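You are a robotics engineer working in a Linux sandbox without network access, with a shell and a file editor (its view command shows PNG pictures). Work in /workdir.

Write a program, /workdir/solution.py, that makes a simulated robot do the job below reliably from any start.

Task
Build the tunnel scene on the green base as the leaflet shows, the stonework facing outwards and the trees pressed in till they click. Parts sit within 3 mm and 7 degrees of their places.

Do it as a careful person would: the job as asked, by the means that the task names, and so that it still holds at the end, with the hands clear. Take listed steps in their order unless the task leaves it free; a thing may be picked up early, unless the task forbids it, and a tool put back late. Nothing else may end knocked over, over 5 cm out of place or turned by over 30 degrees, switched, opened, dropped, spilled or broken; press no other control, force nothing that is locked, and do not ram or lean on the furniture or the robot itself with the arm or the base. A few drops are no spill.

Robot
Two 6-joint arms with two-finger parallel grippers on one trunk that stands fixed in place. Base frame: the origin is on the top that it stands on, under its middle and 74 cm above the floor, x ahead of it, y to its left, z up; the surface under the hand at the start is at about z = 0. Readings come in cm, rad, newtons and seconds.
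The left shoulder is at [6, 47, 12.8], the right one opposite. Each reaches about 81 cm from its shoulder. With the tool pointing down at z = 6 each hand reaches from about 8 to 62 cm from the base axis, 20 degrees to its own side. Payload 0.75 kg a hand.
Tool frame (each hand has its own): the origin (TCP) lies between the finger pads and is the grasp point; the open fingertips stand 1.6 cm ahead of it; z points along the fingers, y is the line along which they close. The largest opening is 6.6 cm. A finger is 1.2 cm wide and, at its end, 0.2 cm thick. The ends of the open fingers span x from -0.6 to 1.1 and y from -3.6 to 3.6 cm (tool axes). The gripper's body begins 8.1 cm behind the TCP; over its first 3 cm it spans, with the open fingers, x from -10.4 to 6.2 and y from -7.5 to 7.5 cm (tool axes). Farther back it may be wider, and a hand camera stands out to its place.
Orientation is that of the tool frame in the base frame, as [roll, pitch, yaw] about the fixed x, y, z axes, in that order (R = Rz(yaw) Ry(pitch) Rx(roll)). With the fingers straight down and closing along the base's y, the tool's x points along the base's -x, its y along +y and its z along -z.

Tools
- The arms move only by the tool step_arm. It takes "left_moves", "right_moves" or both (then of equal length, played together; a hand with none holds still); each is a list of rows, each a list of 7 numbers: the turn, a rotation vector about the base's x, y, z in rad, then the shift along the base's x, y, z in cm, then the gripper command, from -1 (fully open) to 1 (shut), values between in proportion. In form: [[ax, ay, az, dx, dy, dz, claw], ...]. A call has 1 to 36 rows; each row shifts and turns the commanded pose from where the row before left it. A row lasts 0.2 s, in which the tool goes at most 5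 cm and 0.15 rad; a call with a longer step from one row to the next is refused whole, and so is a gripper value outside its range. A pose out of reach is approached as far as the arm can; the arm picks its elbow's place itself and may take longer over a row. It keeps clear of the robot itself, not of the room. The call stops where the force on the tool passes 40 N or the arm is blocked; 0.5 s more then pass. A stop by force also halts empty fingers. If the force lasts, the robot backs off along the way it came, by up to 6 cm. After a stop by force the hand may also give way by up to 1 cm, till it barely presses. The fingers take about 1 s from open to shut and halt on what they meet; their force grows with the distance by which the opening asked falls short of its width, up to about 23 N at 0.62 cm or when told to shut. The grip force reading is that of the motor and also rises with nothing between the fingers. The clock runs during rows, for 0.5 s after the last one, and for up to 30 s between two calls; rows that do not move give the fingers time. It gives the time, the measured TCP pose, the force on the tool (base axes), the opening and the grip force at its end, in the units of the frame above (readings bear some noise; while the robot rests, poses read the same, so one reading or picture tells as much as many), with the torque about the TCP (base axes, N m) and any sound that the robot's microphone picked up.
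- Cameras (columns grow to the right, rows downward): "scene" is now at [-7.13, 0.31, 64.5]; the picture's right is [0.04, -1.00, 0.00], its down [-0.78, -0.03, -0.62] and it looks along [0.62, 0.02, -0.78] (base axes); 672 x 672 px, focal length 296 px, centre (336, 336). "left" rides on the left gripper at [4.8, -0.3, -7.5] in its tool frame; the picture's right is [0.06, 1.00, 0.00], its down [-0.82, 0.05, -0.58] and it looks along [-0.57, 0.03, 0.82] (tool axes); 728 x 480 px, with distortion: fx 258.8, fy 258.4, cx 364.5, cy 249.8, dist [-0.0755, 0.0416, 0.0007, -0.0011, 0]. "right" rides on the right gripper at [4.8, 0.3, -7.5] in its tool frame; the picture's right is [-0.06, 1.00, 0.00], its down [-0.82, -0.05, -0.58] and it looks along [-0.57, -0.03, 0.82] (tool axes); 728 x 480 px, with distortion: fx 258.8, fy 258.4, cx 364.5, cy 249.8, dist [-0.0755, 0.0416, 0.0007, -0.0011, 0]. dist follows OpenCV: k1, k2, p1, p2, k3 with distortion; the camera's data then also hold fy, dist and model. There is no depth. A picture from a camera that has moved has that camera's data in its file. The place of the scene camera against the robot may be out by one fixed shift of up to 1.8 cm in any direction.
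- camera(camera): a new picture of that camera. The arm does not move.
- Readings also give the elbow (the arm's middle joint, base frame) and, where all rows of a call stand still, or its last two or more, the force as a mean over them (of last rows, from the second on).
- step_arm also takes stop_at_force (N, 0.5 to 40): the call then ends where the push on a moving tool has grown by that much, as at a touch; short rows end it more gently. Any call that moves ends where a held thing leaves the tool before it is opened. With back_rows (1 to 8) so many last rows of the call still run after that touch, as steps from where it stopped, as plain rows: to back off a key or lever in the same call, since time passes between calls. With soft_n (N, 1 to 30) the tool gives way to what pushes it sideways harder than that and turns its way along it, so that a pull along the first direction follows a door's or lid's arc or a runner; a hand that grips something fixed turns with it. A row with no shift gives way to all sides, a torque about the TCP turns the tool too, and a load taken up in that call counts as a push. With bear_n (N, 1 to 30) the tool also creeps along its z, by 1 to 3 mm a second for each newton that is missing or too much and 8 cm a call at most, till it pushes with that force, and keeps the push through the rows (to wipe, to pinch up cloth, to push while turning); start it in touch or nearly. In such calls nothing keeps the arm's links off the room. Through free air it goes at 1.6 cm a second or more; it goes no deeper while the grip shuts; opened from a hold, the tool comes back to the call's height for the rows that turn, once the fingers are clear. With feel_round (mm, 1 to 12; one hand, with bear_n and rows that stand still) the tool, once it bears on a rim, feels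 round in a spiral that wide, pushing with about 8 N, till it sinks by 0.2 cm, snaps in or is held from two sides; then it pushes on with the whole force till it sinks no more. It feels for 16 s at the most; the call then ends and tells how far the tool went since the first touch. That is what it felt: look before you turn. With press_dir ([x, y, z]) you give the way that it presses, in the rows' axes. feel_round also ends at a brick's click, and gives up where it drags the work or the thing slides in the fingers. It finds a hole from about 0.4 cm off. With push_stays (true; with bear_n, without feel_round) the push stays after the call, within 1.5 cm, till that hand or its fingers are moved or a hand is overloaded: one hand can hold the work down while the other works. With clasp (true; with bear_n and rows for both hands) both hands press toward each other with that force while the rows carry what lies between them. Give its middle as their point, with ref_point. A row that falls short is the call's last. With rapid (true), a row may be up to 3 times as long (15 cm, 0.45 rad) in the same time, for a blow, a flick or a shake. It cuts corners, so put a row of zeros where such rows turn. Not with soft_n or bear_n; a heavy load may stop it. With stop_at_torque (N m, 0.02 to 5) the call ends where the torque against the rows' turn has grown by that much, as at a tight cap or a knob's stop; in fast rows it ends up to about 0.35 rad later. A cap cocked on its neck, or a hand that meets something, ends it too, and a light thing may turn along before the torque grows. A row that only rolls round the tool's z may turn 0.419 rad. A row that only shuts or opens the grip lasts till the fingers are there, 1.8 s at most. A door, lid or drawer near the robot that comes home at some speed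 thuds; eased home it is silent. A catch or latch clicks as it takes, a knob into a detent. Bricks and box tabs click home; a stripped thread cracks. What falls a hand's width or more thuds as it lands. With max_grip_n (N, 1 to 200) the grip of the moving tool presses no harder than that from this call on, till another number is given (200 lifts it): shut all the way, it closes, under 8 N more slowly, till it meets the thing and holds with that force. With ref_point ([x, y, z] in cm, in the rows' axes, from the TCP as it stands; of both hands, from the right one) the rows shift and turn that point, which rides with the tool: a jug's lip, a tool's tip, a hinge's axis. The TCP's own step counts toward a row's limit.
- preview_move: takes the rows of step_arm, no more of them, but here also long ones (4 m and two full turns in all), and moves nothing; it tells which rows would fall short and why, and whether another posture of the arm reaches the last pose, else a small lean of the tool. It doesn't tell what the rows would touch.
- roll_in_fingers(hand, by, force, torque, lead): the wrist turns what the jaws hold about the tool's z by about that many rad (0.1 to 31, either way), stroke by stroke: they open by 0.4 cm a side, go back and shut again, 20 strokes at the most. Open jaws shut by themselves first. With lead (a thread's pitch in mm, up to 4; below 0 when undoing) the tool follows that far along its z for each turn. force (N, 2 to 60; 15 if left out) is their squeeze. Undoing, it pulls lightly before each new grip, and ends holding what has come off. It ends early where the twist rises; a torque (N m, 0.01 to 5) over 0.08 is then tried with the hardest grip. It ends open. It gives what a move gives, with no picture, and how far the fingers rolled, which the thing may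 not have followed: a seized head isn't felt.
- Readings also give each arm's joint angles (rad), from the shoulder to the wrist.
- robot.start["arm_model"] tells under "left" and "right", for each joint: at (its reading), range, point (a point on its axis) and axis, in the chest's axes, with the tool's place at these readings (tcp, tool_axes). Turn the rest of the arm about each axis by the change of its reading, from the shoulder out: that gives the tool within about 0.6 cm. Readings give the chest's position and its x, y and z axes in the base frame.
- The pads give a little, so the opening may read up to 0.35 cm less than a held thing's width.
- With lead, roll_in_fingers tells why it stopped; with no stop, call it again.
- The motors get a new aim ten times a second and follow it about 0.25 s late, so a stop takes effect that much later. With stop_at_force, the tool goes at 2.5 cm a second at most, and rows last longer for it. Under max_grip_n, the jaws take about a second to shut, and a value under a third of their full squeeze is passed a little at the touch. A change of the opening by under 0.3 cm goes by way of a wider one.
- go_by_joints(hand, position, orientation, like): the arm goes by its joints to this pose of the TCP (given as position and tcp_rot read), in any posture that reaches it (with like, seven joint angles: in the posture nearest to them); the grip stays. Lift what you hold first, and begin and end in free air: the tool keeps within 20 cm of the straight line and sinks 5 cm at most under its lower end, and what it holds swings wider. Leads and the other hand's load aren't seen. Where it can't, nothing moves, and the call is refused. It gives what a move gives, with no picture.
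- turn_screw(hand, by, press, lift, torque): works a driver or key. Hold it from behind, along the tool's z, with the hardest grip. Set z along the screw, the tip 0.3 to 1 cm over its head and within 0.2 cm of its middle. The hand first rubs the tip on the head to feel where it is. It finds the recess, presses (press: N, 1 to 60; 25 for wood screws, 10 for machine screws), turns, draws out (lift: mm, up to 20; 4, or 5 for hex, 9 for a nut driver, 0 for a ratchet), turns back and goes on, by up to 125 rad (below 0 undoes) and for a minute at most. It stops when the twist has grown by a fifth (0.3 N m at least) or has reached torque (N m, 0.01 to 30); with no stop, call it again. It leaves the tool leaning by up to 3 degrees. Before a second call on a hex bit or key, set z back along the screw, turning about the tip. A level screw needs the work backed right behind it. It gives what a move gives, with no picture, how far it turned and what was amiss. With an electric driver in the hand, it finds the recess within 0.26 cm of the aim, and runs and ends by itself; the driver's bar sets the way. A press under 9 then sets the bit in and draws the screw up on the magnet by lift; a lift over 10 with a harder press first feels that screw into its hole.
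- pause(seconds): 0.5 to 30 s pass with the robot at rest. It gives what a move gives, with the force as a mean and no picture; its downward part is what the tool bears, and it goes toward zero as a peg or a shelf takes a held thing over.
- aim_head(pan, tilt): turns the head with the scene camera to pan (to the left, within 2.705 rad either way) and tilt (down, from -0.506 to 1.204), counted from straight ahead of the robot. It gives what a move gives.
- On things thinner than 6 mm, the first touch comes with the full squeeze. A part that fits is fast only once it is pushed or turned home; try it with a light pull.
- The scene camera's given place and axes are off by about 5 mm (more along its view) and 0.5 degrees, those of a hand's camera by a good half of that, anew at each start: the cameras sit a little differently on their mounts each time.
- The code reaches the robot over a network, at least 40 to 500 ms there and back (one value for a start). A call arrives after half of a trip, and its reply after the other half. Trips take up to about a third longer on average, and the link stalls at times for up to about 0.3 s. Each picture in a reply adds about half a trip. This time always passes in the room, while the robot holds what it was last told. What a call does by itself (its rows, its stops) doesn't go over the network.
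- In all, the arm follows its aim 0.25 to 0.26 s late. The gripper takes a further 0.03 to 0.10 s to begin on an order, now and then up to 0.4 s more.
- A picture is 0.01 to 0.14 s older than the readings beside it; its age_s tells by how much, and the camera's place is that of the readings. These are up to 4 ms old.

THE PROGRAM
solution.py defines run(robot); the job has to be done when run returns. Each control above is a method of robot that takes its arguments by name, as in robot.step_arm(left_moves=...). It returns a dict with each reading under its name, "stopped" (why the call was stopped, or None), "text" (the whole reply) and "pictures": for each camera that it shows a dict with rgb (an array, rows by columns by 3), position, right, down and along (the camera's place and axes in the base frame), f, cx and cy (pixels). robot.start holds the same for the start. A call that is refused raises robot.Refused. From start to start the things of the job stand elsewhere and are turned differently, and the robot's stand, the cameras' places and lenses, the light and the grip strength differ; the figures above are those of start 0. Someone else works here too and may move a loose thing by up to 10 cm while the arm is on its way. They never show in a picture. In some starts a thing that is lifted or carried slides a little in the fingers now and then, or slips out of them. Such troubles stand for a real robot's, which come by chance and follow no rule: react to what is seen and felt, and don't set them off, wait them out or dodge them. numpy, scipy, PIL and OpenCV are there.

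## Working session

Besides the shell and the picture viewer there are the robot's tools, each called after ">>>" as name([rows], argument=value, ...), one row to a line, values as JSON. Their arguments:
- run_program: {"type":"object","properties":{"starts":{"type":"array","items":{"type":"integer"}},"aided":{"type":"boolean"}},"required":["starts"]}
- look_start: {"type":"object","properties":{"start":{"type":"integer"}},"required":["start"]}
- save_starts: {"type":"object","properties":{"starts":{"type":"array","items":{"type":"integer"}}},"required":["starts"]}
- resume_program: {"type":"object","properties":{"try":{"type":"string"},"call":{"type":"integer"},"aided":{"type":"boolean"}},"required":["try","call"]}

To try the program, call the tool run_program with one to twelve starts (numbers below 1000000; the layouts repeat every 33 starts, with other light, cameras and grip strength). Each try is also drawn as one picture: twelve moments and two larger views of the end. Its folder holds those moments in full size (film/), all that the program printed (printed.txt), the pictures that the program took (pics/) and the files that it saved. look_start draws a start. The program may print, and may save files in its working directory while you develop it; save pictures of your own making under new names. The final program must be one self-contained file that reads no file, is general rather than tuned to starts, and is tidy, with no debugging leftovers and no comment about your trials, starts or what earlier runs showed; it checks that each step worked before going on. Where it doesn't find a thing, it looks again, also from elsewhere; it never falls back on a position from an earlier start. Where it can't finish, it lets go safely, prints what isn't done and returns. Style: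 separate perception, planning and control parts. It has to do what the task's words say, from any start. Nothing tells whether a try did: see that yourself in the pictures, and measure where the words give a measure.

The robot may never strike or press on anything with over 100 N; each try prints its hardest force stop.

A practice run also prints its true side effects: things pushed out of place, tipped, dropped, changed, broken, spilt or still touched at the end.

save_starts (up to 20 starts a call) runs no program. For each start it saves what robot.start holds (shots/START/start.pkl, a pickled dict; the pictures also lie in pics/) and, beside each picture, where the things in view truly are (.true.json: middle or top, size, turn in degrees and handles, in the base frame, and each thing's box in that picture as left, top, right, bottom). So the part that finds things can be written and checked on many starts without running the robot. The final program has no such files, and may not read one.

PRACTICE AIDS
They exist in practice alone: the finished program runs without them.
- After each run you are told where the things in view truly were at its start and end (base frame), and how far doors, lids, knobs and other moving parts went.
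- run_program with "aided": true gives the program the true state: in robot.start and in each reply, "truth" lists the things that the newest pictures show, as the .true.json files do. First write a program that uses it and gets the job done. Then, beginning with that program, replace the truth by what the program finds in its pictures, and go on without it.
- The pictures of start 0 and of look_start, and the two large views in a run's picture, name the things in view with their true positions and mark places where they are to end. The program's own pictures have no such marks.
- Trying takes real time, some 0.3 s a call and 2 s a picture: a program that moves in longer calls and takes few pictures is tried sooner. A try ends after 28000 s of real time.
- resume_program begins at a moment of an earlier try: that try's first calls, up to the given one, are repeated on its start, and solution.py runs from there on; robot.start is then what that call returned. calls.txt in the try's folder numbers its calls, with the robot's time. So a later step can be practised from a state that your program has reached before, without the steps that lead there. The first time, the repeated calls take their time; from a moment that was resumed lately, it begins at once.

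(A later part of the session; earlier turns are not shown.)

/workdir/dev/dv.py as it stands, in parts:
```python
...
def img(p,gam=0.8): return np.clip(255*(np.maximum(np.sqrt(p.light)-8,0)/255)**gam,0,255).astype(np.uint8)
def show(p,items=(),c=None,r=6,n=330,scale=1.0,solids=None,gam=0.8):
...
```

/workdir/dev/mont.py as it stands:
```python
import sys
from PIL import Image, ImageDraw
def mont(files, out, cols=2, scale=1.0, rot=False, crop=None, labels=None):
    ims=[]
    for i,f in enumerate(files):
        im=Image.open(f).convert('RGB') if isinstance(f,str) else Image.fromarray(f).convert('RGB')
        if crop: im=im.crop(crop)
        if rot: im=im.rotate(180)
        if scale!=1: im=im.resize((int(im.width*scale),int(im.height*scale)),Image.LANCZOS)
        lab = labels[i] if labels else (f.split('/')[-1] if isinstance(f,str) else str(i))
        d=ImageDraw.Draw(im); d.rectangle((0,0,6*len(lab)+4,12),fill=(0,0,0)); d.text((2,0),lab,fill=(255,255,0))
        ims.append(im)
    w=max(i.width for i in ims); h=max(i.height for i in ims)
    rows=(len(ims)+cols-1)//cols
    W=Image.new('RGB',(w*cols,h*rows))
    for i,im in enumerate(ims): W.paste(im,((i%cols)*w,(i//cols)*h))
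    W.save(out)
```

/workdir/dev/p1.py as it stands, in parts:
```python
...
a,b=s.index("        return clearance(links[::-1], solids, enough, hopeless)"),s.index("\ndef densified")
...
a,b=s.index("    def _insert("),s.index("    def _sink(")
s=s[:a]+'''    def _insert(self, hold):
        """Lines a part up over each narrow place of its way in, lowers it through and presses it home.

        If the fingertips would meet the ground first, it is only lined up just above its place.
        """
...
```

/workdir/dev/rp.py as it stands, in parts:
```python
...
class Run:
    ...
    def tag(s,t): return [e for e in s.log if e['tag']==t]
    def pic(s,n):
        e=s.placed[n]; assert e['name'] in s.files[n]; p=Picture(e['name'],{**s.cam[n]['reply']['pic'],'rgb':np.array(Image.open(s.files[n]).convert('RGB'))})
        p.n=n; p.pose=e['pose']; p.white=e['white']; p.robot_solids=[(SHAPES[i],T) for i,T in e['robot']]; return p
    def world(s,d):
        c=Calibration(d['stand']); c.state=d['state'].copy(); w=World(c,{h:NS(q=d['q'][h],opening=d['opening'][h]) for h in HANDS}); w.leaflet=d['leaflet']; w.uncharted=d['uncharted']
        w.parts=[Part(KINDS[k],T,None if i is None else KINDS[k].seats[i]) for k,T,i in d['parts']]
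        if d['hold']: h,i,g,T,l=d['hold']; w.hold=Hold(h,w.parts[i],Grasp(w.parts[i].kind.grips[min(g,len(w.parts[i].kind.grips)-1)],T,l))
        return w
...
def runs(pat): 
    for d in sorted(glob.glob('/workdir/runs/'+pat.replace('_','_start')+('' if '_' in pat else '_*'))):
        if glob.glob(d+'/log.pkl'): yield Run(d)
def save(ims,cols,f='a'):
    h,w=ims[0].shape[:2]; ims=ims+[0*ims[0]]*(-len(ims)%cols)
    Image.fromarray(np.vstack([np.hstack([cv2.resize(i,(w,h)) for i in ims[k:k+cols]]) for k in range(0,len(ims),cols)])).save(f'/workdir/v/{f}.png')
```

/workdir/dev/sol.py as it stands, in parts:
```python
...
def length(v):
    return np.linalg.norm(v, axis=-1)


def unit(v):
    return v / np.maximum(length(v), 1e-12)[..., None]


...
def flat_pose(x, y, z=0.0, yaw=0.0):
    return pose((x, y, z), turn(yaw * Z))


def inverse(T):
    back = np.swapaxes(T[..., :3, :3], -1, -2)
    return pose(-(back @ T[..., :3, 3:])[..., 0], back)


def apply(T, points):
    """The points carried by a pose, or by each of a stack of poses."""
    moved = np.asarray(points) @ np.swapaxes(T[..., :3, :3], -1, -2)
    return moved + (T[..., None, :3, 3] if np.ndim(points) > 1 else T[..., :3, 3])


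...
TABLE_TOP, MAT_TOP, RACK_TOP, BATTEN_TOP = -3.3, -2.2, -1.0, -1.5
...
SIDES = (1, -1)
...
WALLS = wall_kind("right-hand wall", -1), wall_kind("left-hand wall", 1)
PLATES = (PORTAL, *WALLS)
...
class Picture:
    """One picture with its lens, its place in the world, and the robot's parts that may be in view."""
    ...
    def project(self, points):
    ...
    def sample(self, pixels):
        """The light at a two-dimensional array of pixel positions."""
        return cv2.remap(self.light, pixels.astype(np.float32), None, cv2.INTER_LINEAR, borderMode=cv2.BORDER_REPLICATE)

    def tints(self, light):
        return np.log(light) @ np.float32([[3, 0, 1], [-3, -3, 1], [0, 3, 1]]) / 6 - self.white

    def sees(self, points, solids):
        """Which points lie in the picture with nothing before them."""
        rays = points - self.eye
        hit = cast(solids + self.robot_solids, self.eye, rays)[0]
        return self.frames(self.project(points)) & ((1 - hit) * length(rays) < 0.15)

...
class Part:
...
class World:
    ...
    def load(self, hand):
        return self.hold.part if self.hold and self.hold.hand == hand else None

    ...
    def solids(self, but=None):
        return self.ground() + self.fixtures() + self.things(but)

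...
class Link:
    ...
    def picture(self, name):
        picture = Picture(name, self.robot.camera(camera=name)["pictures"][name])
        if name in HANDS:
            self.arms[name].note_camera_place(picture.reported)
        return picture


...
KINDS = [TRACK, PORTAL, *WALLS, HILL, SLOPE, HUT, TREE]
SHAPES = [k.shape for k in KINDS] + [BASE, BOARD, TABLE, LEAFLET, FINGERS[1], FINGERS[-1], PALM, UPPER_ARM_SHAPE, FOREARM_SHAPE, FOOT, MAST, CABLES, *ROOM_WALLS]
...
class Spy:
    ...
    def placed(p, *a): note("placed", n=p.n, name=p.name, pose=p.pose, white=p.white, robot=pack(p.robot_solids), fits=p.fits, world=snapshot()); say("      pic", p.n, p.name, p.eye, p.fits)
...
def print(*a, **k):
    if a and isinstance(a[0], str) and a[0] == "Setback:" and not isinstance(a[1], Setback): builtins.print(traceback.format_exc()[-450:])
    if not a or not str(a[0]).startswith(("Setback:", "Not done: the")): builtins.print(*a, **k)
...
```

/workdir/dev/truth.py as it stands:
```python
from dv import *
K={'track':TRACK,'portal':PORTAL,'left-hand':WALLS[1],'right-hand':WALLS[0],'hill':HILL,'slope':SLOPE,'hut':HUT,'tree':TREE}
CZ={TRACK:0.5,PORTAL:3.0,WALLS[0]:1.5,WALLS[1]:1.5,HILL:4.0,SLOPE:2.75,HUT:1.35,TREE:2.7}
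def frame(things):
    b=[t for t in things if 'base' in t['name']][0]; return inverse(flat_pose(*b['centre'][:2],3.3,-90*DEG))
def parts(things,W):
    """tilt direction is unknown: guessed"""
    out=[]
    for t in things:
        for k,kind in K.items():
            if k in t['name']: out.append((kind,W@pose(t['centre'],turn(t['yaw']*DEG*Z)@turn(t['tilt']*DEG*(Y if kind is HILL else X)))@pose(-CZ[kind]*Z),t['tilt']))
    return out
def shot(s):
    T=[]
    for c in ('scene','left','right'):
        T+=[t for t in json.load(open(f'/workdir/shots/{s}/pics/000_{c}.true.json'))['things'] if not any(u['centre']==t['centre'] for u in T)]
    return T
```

```bash
cd /workdir/dev && sed -n 1,115p ../runs/029_start312/trace.txt | grep -v " pic " | cut -c1-170; echo ...; sed -n 115,420p ../runs/029_start312/trace.txt | grep  "found\|discover\|measure.*wall\|plan" | cut -c1-170
```

```text
   67 discover [29.74 21.04 -0.61] [14, 15, 13]
   67    found hill [31.71 17.28 -0.4 ] [-42.58 -82.55 -42.86] agr 0.63 sup 0.72 spill 0.00 pat 1.00 ext 502
   67 discover [29.74 21.04 -0.61] [14, 15]
   81 discover [ 23.76 -17.7    1.31] [16, 17, 13]
   81    found slope [ 23.5  -26.18  -2.53] [-0.19 -0.17 27.49] agr 0.80 sup 0.88 spill 0.00 pat 1.00 ext 238
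   81    found track [ 24.02 -15.88  -1.49] [-0.11 -0.28 -0.04] agr 0.62 sup 0.80 spill 0.17 pat 1.97 ext 583
   81 discover [ 23.76 -17.7    1.31] [16, 17]
  101 discover [20.84 -4.87  1.05] [18, 19, 13]
  101    found slope [20.92 -4.94 -1.43] [-0.21 -0.25 -0.1 ] agr 0.80 sup 0.84 spill 0.05 pat 1.00 ext 286
  101 discover [20.84 -4.87  1.05] [18, 19]
  118 discover [-26.02   9.18   0.74] [20, 21, 13]
  118    found portal [-24.53   8.86  -1.09] [-0.58  0.04  0.23] agr 0.67 sup 0.86 spill 0.06 pat 1.63 ext 333
  118 discover [-26.02   9.18   0.74] [20, 21]
  137 discover [  0.2  -15.82   0.99] [22, 23, 13]
  137    found track [  0.01 -15.9   -1.53] [-0.3   0.07  0.06] agr 0.66 sup 0.74 spill 0.10 pat 2.37 ext 643
  137 discover [  0.2  -15.82   0.99] [22, 23]
  154 discover [-21.12  -1.27   0.5 ] [24, 25, 13]
  154    found portal [-24.51   3.88  -1.1 ] [-0.54  0.02  0.09] agr 0.73 sup 0.75 spill 0.00 pat 1.61 ext 263
  154    found right-hand wall [-20.52  -1.17  -1.04] [-1.14 -0.24  0.45] agr 0.83 sup 0.91 spill 0.03 pat 0.44 ext 135
  154    found left-hand wall [-28.5   -1.2   -0.98] [-1.54  0.59 -0.36] agr 0.77 sup 0.90 spill 0.01 pat 0.31 ext 116
  154    found left-hand wall [-20.5   -5.94  -1.01] [ -0.47  -7.49 177.19] agr 0.78 sup 0.92 spill 0.02 pat 0.13 ext 139
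  154 discover [-21.12  -1.27   0.5 ] [24, 25]
  166 discover [-13.   -13.09  -0.56] [26, 27, 13]
  166    found tree [-10.61 -16.11  -0.92] [  45.8  -102.43 -107.28] agr 0.85 sup 0.78 spill 0.00 pat 1.00 ext 125
  166    found tree [-21.42 -21.91  -2.41] [ -0.46  -0.05 -78.98] agr 0.87 sup 0.74 spill 0.00 pat 1.00 ext 44
  166 discover [-13.   -13.09  -0.56] [26, 27]
  176 discover [-27.92  -6.2    0.41] [28, 29, 13]
  176 discover [-27.92  -6.2    0.41] [28, 29]
  191 discover [31.09  1.44 -0.98] [30, 31, 13]
  191    found hut [30.92  1.51 -2.2 ] [  0.09   0.19 -45.17] agr 0.76 sup 0.67 spill 0.07 pat 1.00 ext 152
  191 discover [31.09  1.44 -0.98] [30, 31]
  206 discover [-37.77 -19.98  -2.18] [32, 33, 13]
  206    found tree [-35.73 -21.18  -2.51] [ 0.07 -0.24 85.59] agr 0.87 sup 0.76 spill 0.00 pat 1.00 ext 85
  206 discover [-37.77 -19.98  -2.18] [32, 33]
  229 discover [5.88 0.42 0.75] [36, 37, 13]
  229 discover [5.88 0.42 0.75] [36, 37]
  244 discover [27.68 13.87  0.46] [39, 40, 13]
  244 discover [27.68 13.87  0.46] [39, 40]
  256 discover [34.39 18.61  0.25] [41, 42, 13]
  256 discover [34.39 18.61  0.25] [41, 42]
  274 discover [-28.26  -6.13   0.55] [44, 45, 13]
  274 discover [-28.26  -6.13   0.55] [44, 45]
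  293 discover [15.93 -5.83 -0.3 ] [47, 48, 13]
  293 discover [15.93 -5.83 -0.3 ] [47, 48]
  320 discover [35.77 18.35  0.67] [51, 52, 13]
  320 discover [35.77 18.35  0.67] [51, 52]
  330 discover [29.12 13.79  0.57] [53, 54, 13]
  330 discover [29.12 13.79  0.57] [53, 54]
  367 discover [  0.03 -11.47  -0.82] [58, 59, 13]
  367 discover [  0.03 -11.47  -0.82] [58, 59]
  389 discover [-30.03  -6.22  -0.09] [62, 63, 13]
  389 discover [-30.03  -6.22  -0.09] [62, 63]
  389 plan track [-7.45  0.  ] ('left', 0, 'from', array([  0.01, -15.9 ,  -1.53]), 'to', array([-7.45,  0.01, -0.29]), 'tilt 0', 'call', 143)
...
  389 plan track [-7.45  0.  ] ('left', 0, 'from', array([  0.01, -15.9 ,  -1.53]), 'to', array([-7.45,  0.01, -0.29]), 'tilt 0', 'call', 143)
  473 discover [-27.93  -6.23   0.4 ] [72, 73, 71]
  473 discover [-27.93  -6.23   0.4 ] [72, 73]
  485 discover [27.86 13.65  0.69] [74, 75, 71]
  485 discover [27.86 13.65  0.69] [74, 75]
  496 discover [  1.15 -11.4   -0.64] [76, 77, 71]
  496 discover [  1.15 -11.4   -0.64] [76, 77]
  496 plan track [7.45 0.  ] ('right', 0, 'from', array([ 24.02, -15.88,  -1.49]), 'to', array([ 7.46,  0.01, -0.29]), 'tilt 0', 'call', 198)
  573 discover [-27.97  -6.19   0.4 ] [88, 89, 87]
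  573 discover [-27.97  -6.19   0.4 ] [88, 89]
  588 discover [ -0.04 -11.53  -0.39] [90, 91, 87]
  588 discover [ -0.04 -11.53  -0.39] [90, 91]
  588 plan portal [3.4 0. ] ('left', 0, 'from', array([-24.51,   3.88,  -1.1 ]), 'to', array([3.41, 0.01, 0.02]), 'tilt 22', 'call', 244)
  668 discover [-27.88  -6.22   0.36] [102, 103, 101]
  668 discover [-27.88  -6.22   0.36] [102, 103]
  686 discover [  0.16 -11.5   -0.44] [104, 105, 101]
  686 discover [  0.16 -11.5   -0.44] [104, 105]
  686 plan portal [-3.4  0. ] ('left', 0, 'from', array([-24.53,   8.86,  -1.09]), 'to', array([-3.4 ,  0.02,  0.02]), 'tilt 7', 'call', 289)
  775 discover [-27.92  -6.21   0.33] [118, 119, 117]
  775 discover [-27.92  -6.21   0.33] [118, 119]
  791 discover [ -0.03 -11.53  -0.38] [120, 121, 117]
  791 discover [ -0.03 -11.53  -0.38] [120, 121]
  808 discover [  2.16 -12.19  -0.18] [124, 125, 117]
  808 discover [  2.16 -12.19  -0.18] [124, 125]
  828 discover [-6.74 11.46 -1.43] [127, 128, 117]
  828 discover [-6.74 11.46 -1.43] [127, 128]
  842 discover [15.78  1.84 -0.83] [129, 130, 117]
  842 discover [15.78  1.84 -0.83] [129, 130]
  852 discover [ 9.96 11.52 -1.21] [131, 132, 117]
  852 discover [ 9.96 11.52 -1.21] [131, 132]
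  864 discover [-33.2   -8.26  -1.53] [133, 134, 117]
  864 discover [-33.2   -8.26  -1.53] [133, 134]
  864    found right-hand wall [-26.82  -6.2    0.04] [ -2.38 -58.93   0.66] agr 0.68 sup 0.82 spill 0.02 pat 0.59 ext 107
  864 plan right-hand wall [3.4  7.58] ('left', 0, 'from', array([-20.52,  -1.17,  -1.04]), 'to', array([-3.4 , -7.57,  0.02]), 'tilt 0', 'call', 366)
  872    measure right-hand wall [135] agr 0.90 sup 0.96 spill 0.01 pat 0.00 ext 46 [-0.02  0.08  0.07  1.39  0.17 -0.79]
  898    measure right-hand wall [136, 137] agr 0.80 sup 0.70 spill 0.01 pat 0.70 ext 85 [ 0.    0.02 -0.29 -0.38  0.14 -0.05]
  906    measure right-hand wall [138, 139] agr 0.78 sup 0.71 spill 0.00 pat 0.39 ext 88 [-0.01  0.02  0.03  0.45 -0.08  0.02]
  913    measure right-hand wall [140, 141] agr 0.75 sup 0.69 spill 0.01 pat 0.73 ext 58 [ 0.    0.02 -0.08  0.36  0.06  0.02]
  924    measure right-hand wall [142, 143] agr 0.73 sup 0.88 spill 0.00 pat 0.53 ext 119 [-0.02  0.04 -0.02  0.03  0.33 -0.34]
  935 plan right-hand wall [3.4  7.58] ('right', 0, 'from', array([-3.39, -7.53, -0.  ]), 'to', array([3.4 , 7.58, 0.02]), 'tilt 0', 'call', 403)
  942    measure right-hand wall [145] agr 0.85 sup 0.95 spill 0.00 pat 0.00 ext 46 [ 0.01  0.    0.   -0.02  0.08 -0.1 ]
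  982    measure right-hand wall [146, 147] agr 0.70 sup 0.72 spill 0.02 pat 0.31 ext 91 [ 0.02 -0.01  0.08  0.27  0.04 -0.01]
  990    measure right-hand wall [148, 149] agr 0.55 sup 0.67 spill 0.08 pat -0.01 ext 78 [-0.   -0.07  0.03 -0.49 -0.03  0.02]
  997    measure right-hand wall [150, 151] agr 0.74 sup 0.67 spill 0.09 pat 0.24 ext 49 [-0.03  0.05 -0.07  0.19 -0.01 -0.04]
 1008    measure right-hand wall [152, 153] agr 0.74 sup 0.90 spill 0.06 pat 0.79 ext 88 [ 0.03  0.01 -0.02  0.15  0.28 -0.14]
 1021 plan left-hand wall [-3.4   7.58] ('left', 2, 'from', array([-20.5 ,  -5.94,  -1.01]), 'to', array([-3.39,  7.6 ,  0.02]), 'tilt 7', 'call', 448)
 1028    measure left-hand wall [155] agr 0.84 sup 0.97 spill 0.04 pat -0.13 ext 64 [-0.03 -0.11  0.16 -3.15  0.22  1.87]
 1056    measure left-hand wall [156, 157] agr 0.78 sup 0.78 spill 0.01 pat -0.36 ext 99 [ 0.01  0.02 -0.02  0.01  0.11  0.01]
 1063    measure left-hand wall [158, 159] agr 0.79 sup 0.77 spill 0.00 pat -0.38 ext 83 [-0.    0.02 -0.   -0.21  0.05  0.01]
 1069    measure left-hand wall [160, 161] agr 0.75 sup 0.70 spill 0.00 pat -0.29 ext 54 [-0.01  0.07 -0.13  0.64 -0.14  0.01]
 1080    measure left-hand wall [162, 163] agr 0.71 sup 0.89 spill 0.00 pat -0.21 ext 106 [ 0.03 -0.04 -0.23  0.43 -0.08 -0.85]
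 1092 plan right-hand wall [-3.4  -7.58] ('left', 0, 'from', array([-26.82,  -6.2 ,   0.04]), 'to', array([-3.4 , -7.56,  0.03]), 'tilt 30', 'call', 485)
 1099    measure right-hand wall [165] agr 0.87 sup 0.96 spill 0.00 pat 0.00 ext 55 [-0.01  0.   -0.01  0.14 -0.08 -0.3 ]
 1125    measure right-hand wall [166, 167] agr 0.56 sup 0.59 spill 0.01 pat 0.53 ext 96 [-0.03 -0.09  0.13 -5.36 -0.08 -0.05]
 1141    measure right-hand wall [168, 169] agr 0.56 sup 0.61 spill 0.01 pat 0.40 ext 93 [ 0.01  0.   -0.01 -0.6   0.06  0.04]
 1168    measure right-hand wall [170, 171] agr 0.60 sup 0.58 spill 0.00 pat 0.48 ext 84 [-0.   -0.01 -0.03 -0.37 -0.03 -0.04]
 1179    measure right-hand wall [172, 173] agr 0.64 sup 0.61 spill 0.00 pat 0.35 ext 79 [-0.01  0.   -0.03  0.11 -0.01 -0.02]
 1183 plan right-hand wall [-3.4  -7.58] ('left', 0, 'from', array([-26.83,  -6.2 ,   0.03]), 'to', array([-3.41, -7.57,  0.03]), 'tilt 36', 'call', 531)
 1193    measure right-hand wall [174, 175] agr 0.49 sup 0.61 spill 0.02 pat 0.77 ext 106 [ 0.    0.03 -0.   -0.01  0.    0.03]
```

```bash
cd /workdir/dev && cat rp.py v1.py v2.py; ls ../runs/029_start312/pics | head -5
```

```text
"""replay helpers: rebuild pictures and worlds from a run's log"""
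from dv import *
from truth import K,CZ,frame
from types import SimpleNamespace as NS
import sol
class Run:
    def __init__(s,name):
        s.dir=name if name.startswith('/') else sorted(glob.glob('/workdir/runs/'+name.replace('_','_start')))[-1]; s.name=s.dir.split('/')[-1].replace('start','')
        s.log=pickle.load(open(s.dir+'/log.pkl','rb'))
        s.files={int(f.split('/')[-1].split('_')[0]):f for f in glob.glob(s.dir+'/pics/*.png')}
        fs=sorted(glob.glob(s.dir+'/pics/*.png'),key=lambda f:int(f.split('/')[-1].split('_')[0]))[3:]
        s.cam={e['n']:e for e in s.log if e['tag']=='call' and e['name']=='camera'}
        s.files=dict(zip(range(len(s.cam)-len(fs)+1,len(s.cam)+1),fs))
        s.placed={e['n']:e for e in s.log if e['tag']=='placed'}
        tr=s.log[0]['reply'].get('truth'); s.W=frame(tr) if tr else None
    def tag(s,t): return [e for e in s.log if e['tag']==t]
    def pic(s,n):
        e=s.placed[n]; assert e['name'] in s.files[n]; p=Picture(e['name'],{**s.cam[n]['reply']['pic'],'rgb':np.array(Image.open(s.files[n]).convert('RGB'))})
        p.n=n; p.pose=e['pose']; p.white=e['white']; p.robot_solids=[(SHAPES[i],T) for i,T in e['robot']]; return p
    def world(s,d):
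        c=Calibration(d['stand']); c.state=d['state'].copy(); w=World(c,{h:NS(q=d['q'][h],opening=d['opening'][h]) for h in HANDS}); w.leaflet=d['leaflet']; w.uncharted=d['uncharted']
        w.parts=[Part(KINDS[k],T,None if i is None else KINDS[k].seats[i]) for k,T,i in d['parts']]
        if d['hold']: h,i,g,T,l=d['hold']; w.hold=Hold(h,w.parts[i],Grasp(w.parts[i].kind.grips[min(g,len(w.parts[i].kind.grips)-1)],T,l))
        return w
    def truth(s,ns):
        """[(kind, centre in world, yaw in world, tilt)]"""
        out=[]
        for n in ns:
            for t in s.cam[n]['reply'].get('truth',[]):
                for k,kind in K.items():
                    c=apply(s.W,t['centre'])
                    if k in t['name'] and not any(o[0] is kind and length(o[1]-c)<.3 for o in out): out.append((kind,c,t['yaw']+90,t['tilt']))
        return out
    def err(s,kind,T,ns):
        c=apply(T,CZ[kind]*Z); L=[t for t in s.truth(ns) if t[0] is kind]
        if not L: return None
        t=min(L,key=lambda t:length(t[1]-c)); per=360/kind.symmetry; dy=(np.arctan2(T[1,0],T[0,0])/DEG-t[2]+per/2)%per-per/2
        return np.array([*(c-t[1]),dy*(kind is not TREE),np.arccos(T[2,2].clip(-1,1))/DEG-t[3]])
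def runs(pat): 
    for d in sorted(glob.glob('/workdir/runs/'+pat.replace('_','_start')+('' if '_' in pat else '_*'))):
        if glob.glob(d+'/log.pkl'): yield Run(d)
def save(ims,cols,f='a'):
    h,w=ims[0].shape[:2]; ims=ims+[0*ims[0]]*(-len(ims)%cols)
    Image.fromarray(np.vstack([np.hstack([cv2.resize(i,(w,h)) for i in ims[k:k+cols]]) for k in range(0,len(ims),cols)])).save(f'/workdir/v/{f}.png')
"""v1.py run pic [pic...]: fitted outline in the measure that used that picture"""
from rp import *
R=Run(sys.argv[1]); ims=[]
for n in map(int,sys.argv[2:]):
    e=[e for e in R.tag('measure') if n in e['pics']][0]; w=R.world(e['world']); part=w.parts[e['part']]; sh=part.kind.shape; T=e['result']['pose'] if e['result'] else w.pose_of(part)
    for k in e['pics']:
        p=R.pic(k); ims+=[show(p,it,apply(T,sh.middle),sh.radius*1.15,330,solids=w.solids(but=part),gam=.65) for it in ([],[(sh,T)])]
save(ims,4)
"""v2.py run:t ...: the discover pictures at or before time t"""
from rp import *
ims=[]
for a in sys.argv[1:]:
    n,t=a.split(':'); R=Run(n); e=[e for e in R.tag('discover') if e['t']<=float(t) and len(e['pics'])==2][-1]; w=R.world(e['world'])
    for k in e['pics']: ims.append(show(R.pic(k),[],e['centre'],9,330,solids=w.solids(),gam=.65))
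save(ims,4)
000_left.json
000_left.png
000_right.json
000_right.png
000_scene.json
```

```bash
cd /workdir/dev && cat dv.py | head -60; cat > v3.py <<'E'
from rp import *
R=Run(sys.argv[1]); ims=[]
c=np.array(eval(sys.argv[2]),float)
for n in map(int,sys.argv[4:]):
    ims.append(show(R.pic(n),[],c,float(sys.argv[3]),330,solids=[],gam=.65))
save(ims,4)
E
./py v3.py 029_312 "(-24.5,-4,0.5)" 9 24 25 28 29 44 45 62 63 72 73 88 89
```

```text
"""offline helpers on top of the built solution"""
import sys,pickle,glob,json,time; sys.path[:0]=['/workdir/dev']
from sol import *
from mont import mont
from PIL import Image
np.set_printoptions(precision=3,suppress=True,linewidth=190)
def img(p,gam=0.8): return np.clip(255*(np.maximum(np.sqrt(p.light)-8,0)/255)**gam,0,255).astype(np.uint8)
def show(p,items=(),c=None,r=6,n=330,scale=1.0,solids=None,gam=0.8):
    items=list(items)
    if c is None:
        o=cv2.resize(img(p,gam),None,fx=scale,fy=scale,interpolation=cv2.INTER_AREA); f=lambda P:(p.project(P)+0.5)*scale-0.5
    else:
        c=np.array(c,float); z=unit(c-p.eye); x=unit(np.cross(z,Z+1e-3*Y)); y=np.cross(z,x); g=np.linspace(-r,r,n); G=c+g[None,:,None]*x+g[:,None,None]*y
        o=cv2.remap(img(p,gam),p.project(G.reshape(-1,3)).reshape(n,n,2).astype(np.float32),None,cv2.INTER_CUBIC)
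        def f(P): Q=P-p.eye; Q=Q*(np.linalg.norm(c-p.eye)/(Q@z))[:,None]; return (np.c_[Q@x,Q@y]+r)/(2*r)*(n-1)
    for k,(sh,T) in enumerate(items):
        i,_=p.outline(sh,T,items[:k]+items[k+1:] if solids is None else solids)
        for u in np.clip(f(apply(T,sh.points[i])),-99,9999): cv2.circle(o,tuple(np.round(u*16).astype(int).tolist()),8,(255,0,255),-1,cv2.LINE_AA,4)
    return o
```

View /workdir/v/a.png

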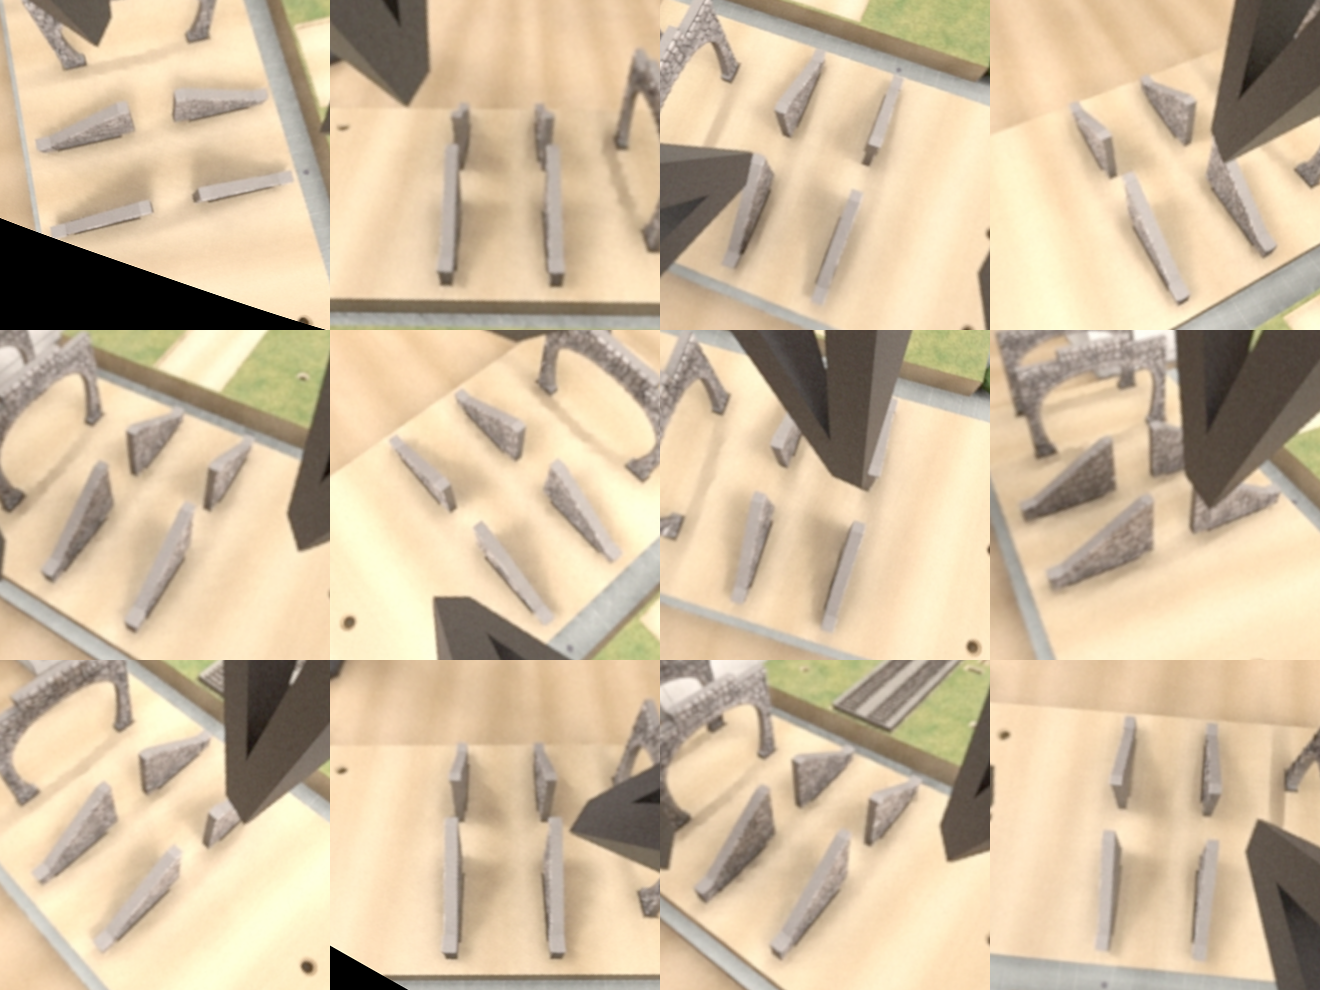

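```bash
cd /workdir/dev && cat > t96.py <<'E'
"""per-picture pattern features for walls/portals in measures of good runs"""
from rp import *
def feats(kind,T,picture,solids):
    face, through = kind.pattern[0].reshape(-1, 3), kind.pattern[1]
    toward = apply(inverse(T), picture.eye) - face.mean(0)
    facing = -unit(through) @ unit(toward)
    points = face if facing > 0 else face + through
    points = points[picture.sees(apply(T, points), solids)]
    if len(points) > 15:
        pixels = np.array([picture.project(apply(T, points + 0.14 * side * X)) for side in SIDES])
        t=picture.tints(picture.sample(pixels))
        grain, g2, roughness = np.median(t.std(0), 0)
        return [facing, picture.focal[0]/length(toward), len(points)/len(face), grain, roughness, *np.median(t,(0,1)), picture.name=='scene']
rows=[];names=[]
for pat in sys.argv[1:]:
  for R in runs(pat):
    if R.name=='029_312': continue
    names.append(R.name)
    for e in R.tag('measure'):
        if not e['result'] or not e['result']['present']: continue
        w=R.world(e['world']); part=w.parts[e['part']]
        if part.kind not in PLATES or part.seat is not None: continue
        for n in e['pics']:
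            f=feats(part.kind,e['result']['pose'],R.pic(n),w.solids(but=part))
            if f: rows.append([len(names)-1,n,KINDS.index(part.kind),0,*f])
    e=R.tag('plan')[0]; w=R.world(e['world'])
    for n,pl in R.placed.items():
        if pl['t']<e['t'] and n>12:
            p=R.pic(n)
            for part in w.parts:
                if part.kind in PLATES:
                    f=feats(part.kind,part.pose,p,w.solids(but=part))
                    if f: rows.append([len(names)-1,n,KINDS.index(part.kind),1,*f])
pickle.dump((names,np.array(rows,float)),open('pat.pkl','wb'))
E
time ./py t96.py 024 025 029
cat > t97.py <<'E'
from dv import *
names,A=pickle.load(open('pat.pkl','rb'))
run,n,kind,rack,facing,res,share,grain,rough,t0,t1,t2,scene=A.T
raw=np.log(rough/(0.009+2*grain)+1e-6); px=abs(facing)*res; cl=np.clip((px-1.5)/3.5,0,1); ev=np.sign(facing)*cl*np.clip(raw,-1,1)
for nm,m0 in (('wall',kind>1),('portal',kind==1)):
  for sg in (1,-1):
    print(nm,'front' if sg>0 else 'back')
    for lo,hi in ((1.5,3),(3,4),(4,5),(5,7),(7,10),(10,14),(14,99)):
      for sc in (0,1):
        m=m0&(np.sign(facing)==sg)&(px>=lo)&(px<hi)&(scene==sc)
        if m.sum(): print('  px',lo,hi,'scene'*sc,m.sum(),np.percentile(raw[m],[0,2,10,50,90,98,100]).round(2))
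E
./py t97.py
```

```text
wall front
  px 1.5 3  115 [-0.72 -0.53 -0.2   0.33  0.82  0.98  1.11]
  px 1.5 3 scene 133 [-0.26 -0.12  0.06  0.41  0.65  0.82  0.98]
  px 3 4  96 [-0.28 -0.1   0.12  0.43  0.85  1.18  1.29]
  px 4 5  67 [0.07 0.16 0.26 0.61 0.97 1.11 2.06]
  px 5 7  148 [0.04 0.16 0.3  0.62 0.88 1.13 1.42]
  px 7 10  178 [-0.13  0.18  0.32  0.66  1.01  1.14  1.26]
  px 10 14  122 [0.   0.24 0.49 0.7  0.96 1.12 1.42]
wall back
  px 1.5 3  107 [-0.97 -0.86 -0.71  0.02  1.29  1.58  1.82]
  px 3 4  44 [-1.5  -1.11 -0.98 -0.65 -0.33 -0.03  0.02]
  px 4 5  59 [-1.03 -0.99 -0.86 -0.74 -0.4  -0.17 -0.14]
  px 5 7  140 [-1.18 -1.13 -0.93 -0.69 -0.45 -0.25 -0.04]
  px 7 10  236 [-1.19 -1.03 -0.85 -0.33 -0.01  0.25  0.54]
  px 10 14  98 [-1.16 -1.05 -0.78 -0.29  0.03  0.16  0.27]
portal front
  px 1.5 3  65 [-0.04 -0.    0.21  0.66  0.94  1.07  1.1 ]
  px 1.5 3 scene 70 [0.04 0.05 0.27 0.47 0.81 0.88 0.99]
  px 3 4  55 [0.1  0.13 0.24 0.63 1.12 1.34 1.59]
  px 4 5  45 [-0.23  0.23  0.39  0.85  1.09  1.28  1.39]
  px 5 7  104 [-0.24  0.14  0.37  0.84  1.19  1.38  1.59]
  px 7 10  131 [0.42 0.63 0.74 1.01 1.28 1.45 1.53]
  px 10 14  189 [0.48 0.72 0.92 1.17 1.46 1.63 1.78]
  px 14 99  69 [0.97 1.02 1.16 1.43 1.64 1.73 1.76]
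portal back
  px 1.5 3  30 [-0.8  -0.67 -0.5   0.01  0.66  1.08  1.12]
  px 3 4  20 [-0.9  -0.89 -0.75 -0.45 -0.18  0.02  0.03]
  px 4 5  19 [-1.31 -1.14 -0.82 -0.63 -0.45 -0.29 -0.29]
  px 5 7  34 [-1.11 -1.07 -0.95 -0.72 -0.53 -0.44 -0.39]
  px 7 10  56 [-1.37 -1.   -0.85 -0.65 -0.41 -0.32 -0.31]
  px 10 14  92 [-1.14 -1.01 -0.83 -0.58 -0.3  -0.04  0.  ]
real	1m25.271s
user	1m20.142s
sys	0m3.334s
```

```bash
cd /workdir/dev && cat > t98.py <<'E'
"""rectified faces for a dataset"""
from rp import *
rows=[]
def rect(kind,T,p,solids):
    face, through = kind.pattern[0].reshape(-1, 3), kind.pattern[1]
    toward = apply(inverse(T), p.eye) - face.mean(0); facing = -unit(through) @ unit(toward)
    pts = face if facing > 0 else face + through
    seen=p.sees(apply(T, pts), solids)
    if seen.sum()<=15 or abs(facing)*p.focal[0]/length(toward)<1.5: return None
    px=p.project(apply(T,kind.shape.corners)); lo=np.maximum(px.min(0).astype(int)-8,0); hi=np.minimum(px.max(0).astype(int)+8,p.size)
    q=Picture.__new__(Picture); q.__dict__=dict(name=p.name,light=p.light[lo[1]:hi[1],lo[0]:hi[0]].copy(),size=hi-lo,focal=p.focal,centre=p.centre-lo,distortion=p.distortion,pose=p.pose,white=p.white)
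    near=[(SHAPES.index(s),U) for s,U in solids+p.robot_solids]
    return dict(kind=KINDS.index(kind),T=T,pic=q.__dict__,seen=seen,facing=facing,res=p.focal[0]/length(toward),solids=near)
for pat in sys.argv[1:]:
  for R in runs(pat):
    for e in R.tag('measure'):
        if not e['result'] or not e['result']['present'] or R.name=='029_312' and e['t']>1015: continue
        w=R.world(e['world']); part=w.parts[e['part']]
        if not part.kind.pattern: continue
        for n in e['pics']:
            f=rect(part.kind,e['result']['pose'],R.pic(n),w.solids(but=part))
            if f: rows.append(dict(f,run=R.name,n=n,part=e['part'],how='held' if w.hold else 'seated' if part.seat is not None else 'rest'))
    e=R.tag('plan')[0]; w=R.world(e['world'])
    if R.name=='029_312': w.parts=[p for p in w.parts if p.kind not in WALLS]+[Part(WALLS[x<-25],flat_pose(x,y,RACK_TOP)) for x in (-28.5,-20.5) for y in (-6.1,-1.1)]
    for n,pl in R.placed.items():
        if pl['t']<e['t'] and n>12:
            p=R.pic(n)
            for i,part in enumerate(w.parts):
                if part.kind.pattern:
                    f=rect(part.kind,part.pose,p,w.solids(but=part))
                    if f: rows.append(dict(f,run=R.name,n=n,part=i,how='rack'))
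pickle.dump(rows,open('faces.pkl','wb')); print(len(rows))
E
./py t98.py 024 025 029; ls -la faces.pkl
cat > fc.py <<'E'
from dv import *
F=pickle.load(open('faces.pkl','rb'))
for f in F:
    q=Picture.__new__(Picture); q.__dict__=f['pic']; q.robot_solids=[]; f['p']=q; f['K']=KINDS[f['kind']]; f['px']=abs(f['facing'])*f['res']
def old(f):
    kind,T,p=f['K'],f['T'],f['p']; face, through = kind.pattern[0].reshape(-1, 3), kind.pattern[1]
    pts=(face if f['facing']>0 else face+through)[f['seen']]
    pixels = np.array([p.project(apply(T, pts + 0.14 * side * X)) for side in SIDES])
    grain, _, roughness = np.median(p.tints(p.sample(pixels)).std(0), 0)
    return np.log(roughness/(0.009+2*grain)+1e-6)
def face_img(f,w=220):
    xs=np.linspace(-3,3,w); zs=np.linspace(4,-0.5,w*3//4); G=np.stack(np.broadcast_arrays(xs[None],-0.3*np.sign(f['facing']),zs[:,None]),-1)
    return cv2.remap(img(f['p'],.65),f['p'].project(apply(f['T'],G.reshape(-1,3))).reshape(len(zs),w,2).astype(np.float32),None,cv2.INTER_CUBIC)
def save(ims,cols,f='a'):
    ims=ims+[0*ims[0]]*(-len(ims)%cols)
    Image.fromarray(np.vstack([np.hstack(ims[k:k+cols]) for k in range(0,len(ims),cols)])).save(f'/workdir/v/{f}.png')
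E
cat > t99.py <<'E'
from fc import *
W=[f for f in F if f['K'] in WALLS and f['px']>5]
b=sorted([f for f in W if f['facing']<0],key=lambda f:-old(f)); a=sorted([f for f in W if f['facing']>0],key=old)
L=b[:36:3]+a[:36:3]
for f in L: print(f['run'],f['n'],f['how'],'%.1f %.2f'%(f['px'],old(f)),f['seen'].sum())
save([face_img(f) for f in L],6)
E
./py t99.py | paste - - -
```

```text
6723
-rw-r--r-- 1 agent agent 1383592898 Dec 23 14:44 faces.pkl
025_220 140 seated 10.0 0.95 41	025_225 153 seated 9.6 0.66 94	025_218 92 held 7.2 0.48 76
025_223 162 seated 9.9 0.37 29	024_206 135 seated 6.5 0.33 28	024_215 141 seated 9.7 0.28 94
029_310 156 seated 9.7 0.24 94	029_322 110 held 7.7 0.21 72	029_322 120 held 9.8 0.17 73
029_323 131 held 10.3 0.14 82	029_298 137 seated 9.5 0.13 94	025_220 93 held 8.9 0.13 76
025_227 217 seated 10.1 -0.28 32	024_216 185 seated 5.7 -0.05 56	024_201 150 seated 5.7 0.02 94
025_221 160 seated 5.4 0.09 94	024_207 36 rack 6.2 0.10 45	025_221 23 rack 5.7 0.16 94
024_214 82 held 7.6 0.17 67	024_208 80 rest 9.8 0.19 94	029_304 25 rack 5.5 0.20 94
024_204 134 seated 5.2 0.21 94	025_221 189 seated 10.6 0.21 94	024_201 124 seated 10.3 0.22 54
```

View /workdir/v/a.png

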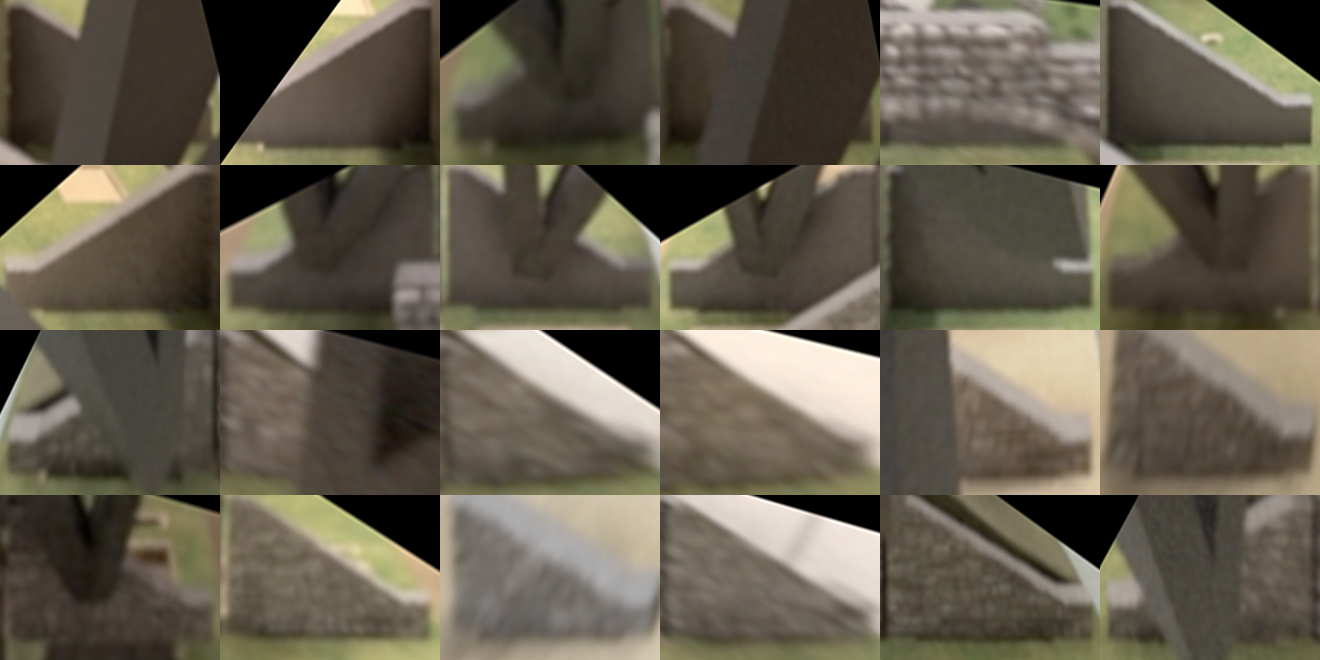

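```bash
cd /workdir/dev && df -h /workdir | tail -1; cat > t100.py <<'E'
from dv import *
F=pickle.load(open('faces.pkl','rb'))
from collections import Counter
s=Counter(); c=Counter()
for f in F: s[f['kind']]+=f['pic']['light'].nbytes/1e6; c[f['kind']]+=1
print(s,c)
G=[f for i,f in enumerate(F) if f['kind']>1 or (f['kind']==1 and i%3==0) or (f['kind']==0 and i%6==0)]
for f in G: f.pop('solids')
pickle.dump(G,open('faces.pkl','wb'))
E
./py t100.py; ls -la faces.pkl
```

```text
/dev/vda        252G   16G   66G  20% /
Counter({0: 772.754508000002, 1: 395.2888080000002, 2: 103.83199199999986, 3: 92.08076400000012}) Counter({0: 2254, 1: 1792, 2: 1414, 3: 1263})
-rw-r--r-- 1 agent agent 459068082 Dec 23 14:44 faces.pkl
```

```bash
cd /workdir/dev && cat > t101.py <<'E'
from fc import *
def feat(f,d,axis=X):
    kind,T,p=f['K'],f['T'],f['p']; face, through = kind.pattern[0].reshape(-1, 3), kind.pattern[1]
    pts=(face if f['facing']>0 else face+through)[f['seen']]
    t=p.tints(p.sample(np.array([p.project(apply(T, pts + d * k * axis)) for k in (-1,0,1)])))
    return np.median(abs(t[1]-(t[0]+t[2])/2),0)
W=[f for f in F if f['K'] in WALLS and f['how']!='seated']
y=np.array([np.sign(f['facing']) for f in W]); px=np.array([f['px'] for f in W]); res=np.array([f['res'] for f in W]); sc=np.array([f['p'].name=='scene' for f in W])
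def rep(nm,v):
    o=[]
    for lo,hi in ((2,3),(3,4),(4,6),(6,9),(9,99)):
        m=(px>=lo)&(px<hi)&~sc; a,b=v[m&(y>0)],v[m&(y<0)]
        o.append('%5.2f/%5.2f|%5.2f/%5.2f'%(np.median(b),np.percentile(b,99),np.percentile(a,1),np.median(a)))
    print('%-18s'%nm,'  '.join(o))
rep('old',np.array([old(f) for f in W]))
for ax,an in ((X,'x'),(Z,'z')):
  for d in (0.15,0.22,0.3,0.4):
    V=np.array([feat(f,d,ax) for f in W])
    for c,k in ((0.004,2),(0.009,2),(0.02,2)):
        rep('%s d%.2f c%.3f'%(an,d,c),np.log(V[:,2]/(c+k*V[:,0])+1e-6))
E
./py t101.py
```

```text
old                -0.46/ 1.09|-0.25/ 0.36  -0.65/-0.00|-0.15/ 0.43  -0.70/-0.15| 0.05/ 0.57  -0.55/ 0.25| 0.07/ 0.64  -0.31/ 0.33| 0.13/ 0.69
x d0.15 c0.004     -0.36/ 1.11|-0.75/ 0.54  -0.44/ 0.14|-0.34/ 0.54  -0.56/ 0.22|-0.15/ 0.83  -0.51/-0.05|-0.03/ 0.72  -0.47/ 0.08| 0.01/ 0.81
x d0.15 c0.009     -0.66/ 0.88|-1.43/ 0.23  -0.78/-0.13|-0.87/ 0.24  -0.89/-0.16|-0.50/ 0.51  -0.79/-0.31|-0.28/ 0.42  -0.76/-0.14|-0.17/ 0.53
x d0.15 c0.020     -1.08/ 0.50|-2.16/-0.28  -1.26/-0.56|-1.58/-0.19  -1.38/-0.62|-1.00/ 0.02  -1.22/-0.61|-0.71/-0.03  -1.21/-0.52|-0.51/ 0.11
x d0.22 c0.004     -0.17/ 1.31|-0.32/ 0.72  -0.32/ 0.11| 0.01/ 0.75  -0.40/ 0.31| 0.21/ 0.97  -0.37/ 0.16| 0.08/ 0.91  -0.33/ 0.26| 0.15/ 0.95
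x d0.22 c0.009     -0.47/ 1.12|-0.83/ 0.43  -0.67/-0.23|-0.35/ 0.48  -0.69/-0.02|-0.11/ 0.70  -0.61/-0.02|-0.07/ 0.66  -0.57/ 0.01| 0.00/ 0.70
x d0.22 c0.020     -0.87/ 0.81|-1.47/ 0.04  -1.07/-0.60|-0.95/ 0.09  -1.11/-0.52|-0.52/ 0.31  -0.97/-0.34|-0.36/ 0.27  -0.96/-0.27|-0.28/ 0.33
x d0.30 c0.004     -0.09/ 1.31| 0.01/ 0.89  -0.20/ 0.45| 0.23/ 0.91  -0.31/ 0.43| 0.30/ 1.02  -0.26/ 0.24| 0.20/ 1.01  -0.16/ 0.36| 0.22/ 1.03
x d0.30 c0.009     -0.33/ 1.16|-0.41/ 0.65  -0.45/ 0.06|-0.05/ 0.66  -0.55/ 0.12| 0.06/ 0.78  -0.46/ 0.02| 0.05/ 0.80  -0.41/ 0.09| 0.06/ 0.81
x d0.30 c0.020     -0.73/ 0.90|-1.02/ 0.22  -0.93/-0.43|-0.48/ 0.27  -0.96/-0.34|-0.33/ 0.39  -0.83/-0.25|-0.25/ 0.38  -0.76/-0.18|-0.22/ 0.44
x d0.40 c0.004      0.03/ 1.36| 0.24/ 1.02   0.05/ 0.54| 0.38/ 1.04  -0.22/ 0.48| 0.55/ 1.17  -0.16/ 0.61| 0.41/ 1.14   0.02/ 0.63| 0.39/ 1.18
x d0.40 c0.009     -0.26/ 1.21|-0.04/ 0.79  -0.28/ 0.29| 0.16/ 0.79  -0.45/ 0.19| 0.34/ 0.92  -0.35/ 0.36| 0.27/ 0.91  -0.19/ 0.34| 0.26/ 0.97
x d0.40 c0.020     -0.65/ 0.97|-0.49/ 0.38  -0.70/-0.09|-0.21/ 0.39  -0.86/-0.17| 0.00/ 0.50  -0.69/-0.01|-0.04/ 0.55  -0.54/-0.01| 0.02/ 0.61
z d0.15 c0.004     -0.52/ 0.81|-0.61/ 0.13  -0.68/-0.19|-0.29/ 0.35  -0.68/ 0.34|-0.08/ 0.56  -0.51/ 0.05|-0.11/ 0.77  -0.45/ 0.17| 0.15/ 0.92
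z d0.15 c0.009     -0.91/ 0.57|-1.28/-0.34  -1.15/-0.58|-0.79/-0.06  -1.09/ 0.03|-0.56/ 0.19  -0.84/-0.25|-0.40/ 0.43  -0.76/-0.13|-0.03/ 0.64
z d0.15 c0.020     -1.48/ 0.19|-2.03/-0.95  -1.77/-1.08|-1.48/-0.67  -1.61/-0.42|-1.17/-0.38  -1.34/-0.59|-0.85/-0.07  -1.20/-0.52|-0.35/ 0.22
z d0.22 c0.004     -0.27/ 1.01|-0.09/ 0.44  -0.40/ 0.11| 0.11/ 0.59  -0.42/ 0.94| 0.18/ 0.79  -0.33/ 0.37| 0.16/ 0.95  -0.25/ 0.52| 0.33/ 1.07
z d0.22 c0.009     -0.62/ 0.77|-0.65/ 0.06  -0.75/-0.23|-0.23/ 0.24  -0.76/ 0.70|-0.17/ 0.51  -0.59/ 0.07| 0.01/ 0.68  -0.50/ 0.22| 0.18/ 0.83
z d0.22 c0.020     -1.09/ 0.45|-1.35/-0.43  -1.27/-0.67|-0.76/-0.22  -1.22/ 0.32|-0.67/ 0.07  -0.98/-0.33|-0.41/ 0.27  -0.90/-0.21|-0.10/ 0.47
z d0.30 c0.004     -0.14/ 1.32| 0.09/ 0.69  -0.15/ 0.35| 0.32/ 0.79  -0.25/ 1.37| 0.28/ 0.93  -0.16/ 0.66| 0.24/ 1.08  -0.05/ 0.75| 0.55/ 1.19
z d0.30 c0.009     -0.39/ 1.09|-0.25/ 0.37  -0.49/ 0.07| 0.03/ 0.47  -0.51/ 1.18| 0.06/ 0.68  -0.38/ 0.37| 0.10/ 0.85  -0.29/ 0.43| 0.41/ 0.96
z d0.30 c0.020     -0.82/ 0.74|-0.80/-0.08  -0.94/-0.34|-0.38/ 0.08  -0.92/ 0.83|-0.38/ 0.27  -0.73/-0.06|-0.19/ 0.47  -0.67/-0.03| 0.14/ 0.63
z d0.40 c0.004      0.07/ 1.37| 0.27/ 0.83   0.02/ 0.85| 0.44/ 0.92  -0.03/ 1.41| 0.33/ 0.98   0.04/ 0.99| 0.31/ 1.13   0.20/ 0.98| 0.70/ 1.26
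z d0.40 c0.009     -0.14/ 1.19| 0.06/ 0.58  -0.28/ 0.60| 0.25/ 0.67  -0.27/ 1.28| 0.13/ 0.77  -0.17/ 0.80| 0.21/ 0.91  -0.02/ 0.72| 0.56/ 1.05
z d0.40 c0.020     -0.53/ 0.90|-0.38/ 0.17  -0.71/ 0.20|-0.14/ 0.25  -0.66/ 1.01|-0.18/ 0.39  -0.49/ 0.47|-0.06/ 0.57  -0.39/ 0.32| 0.26/ 0.69
```

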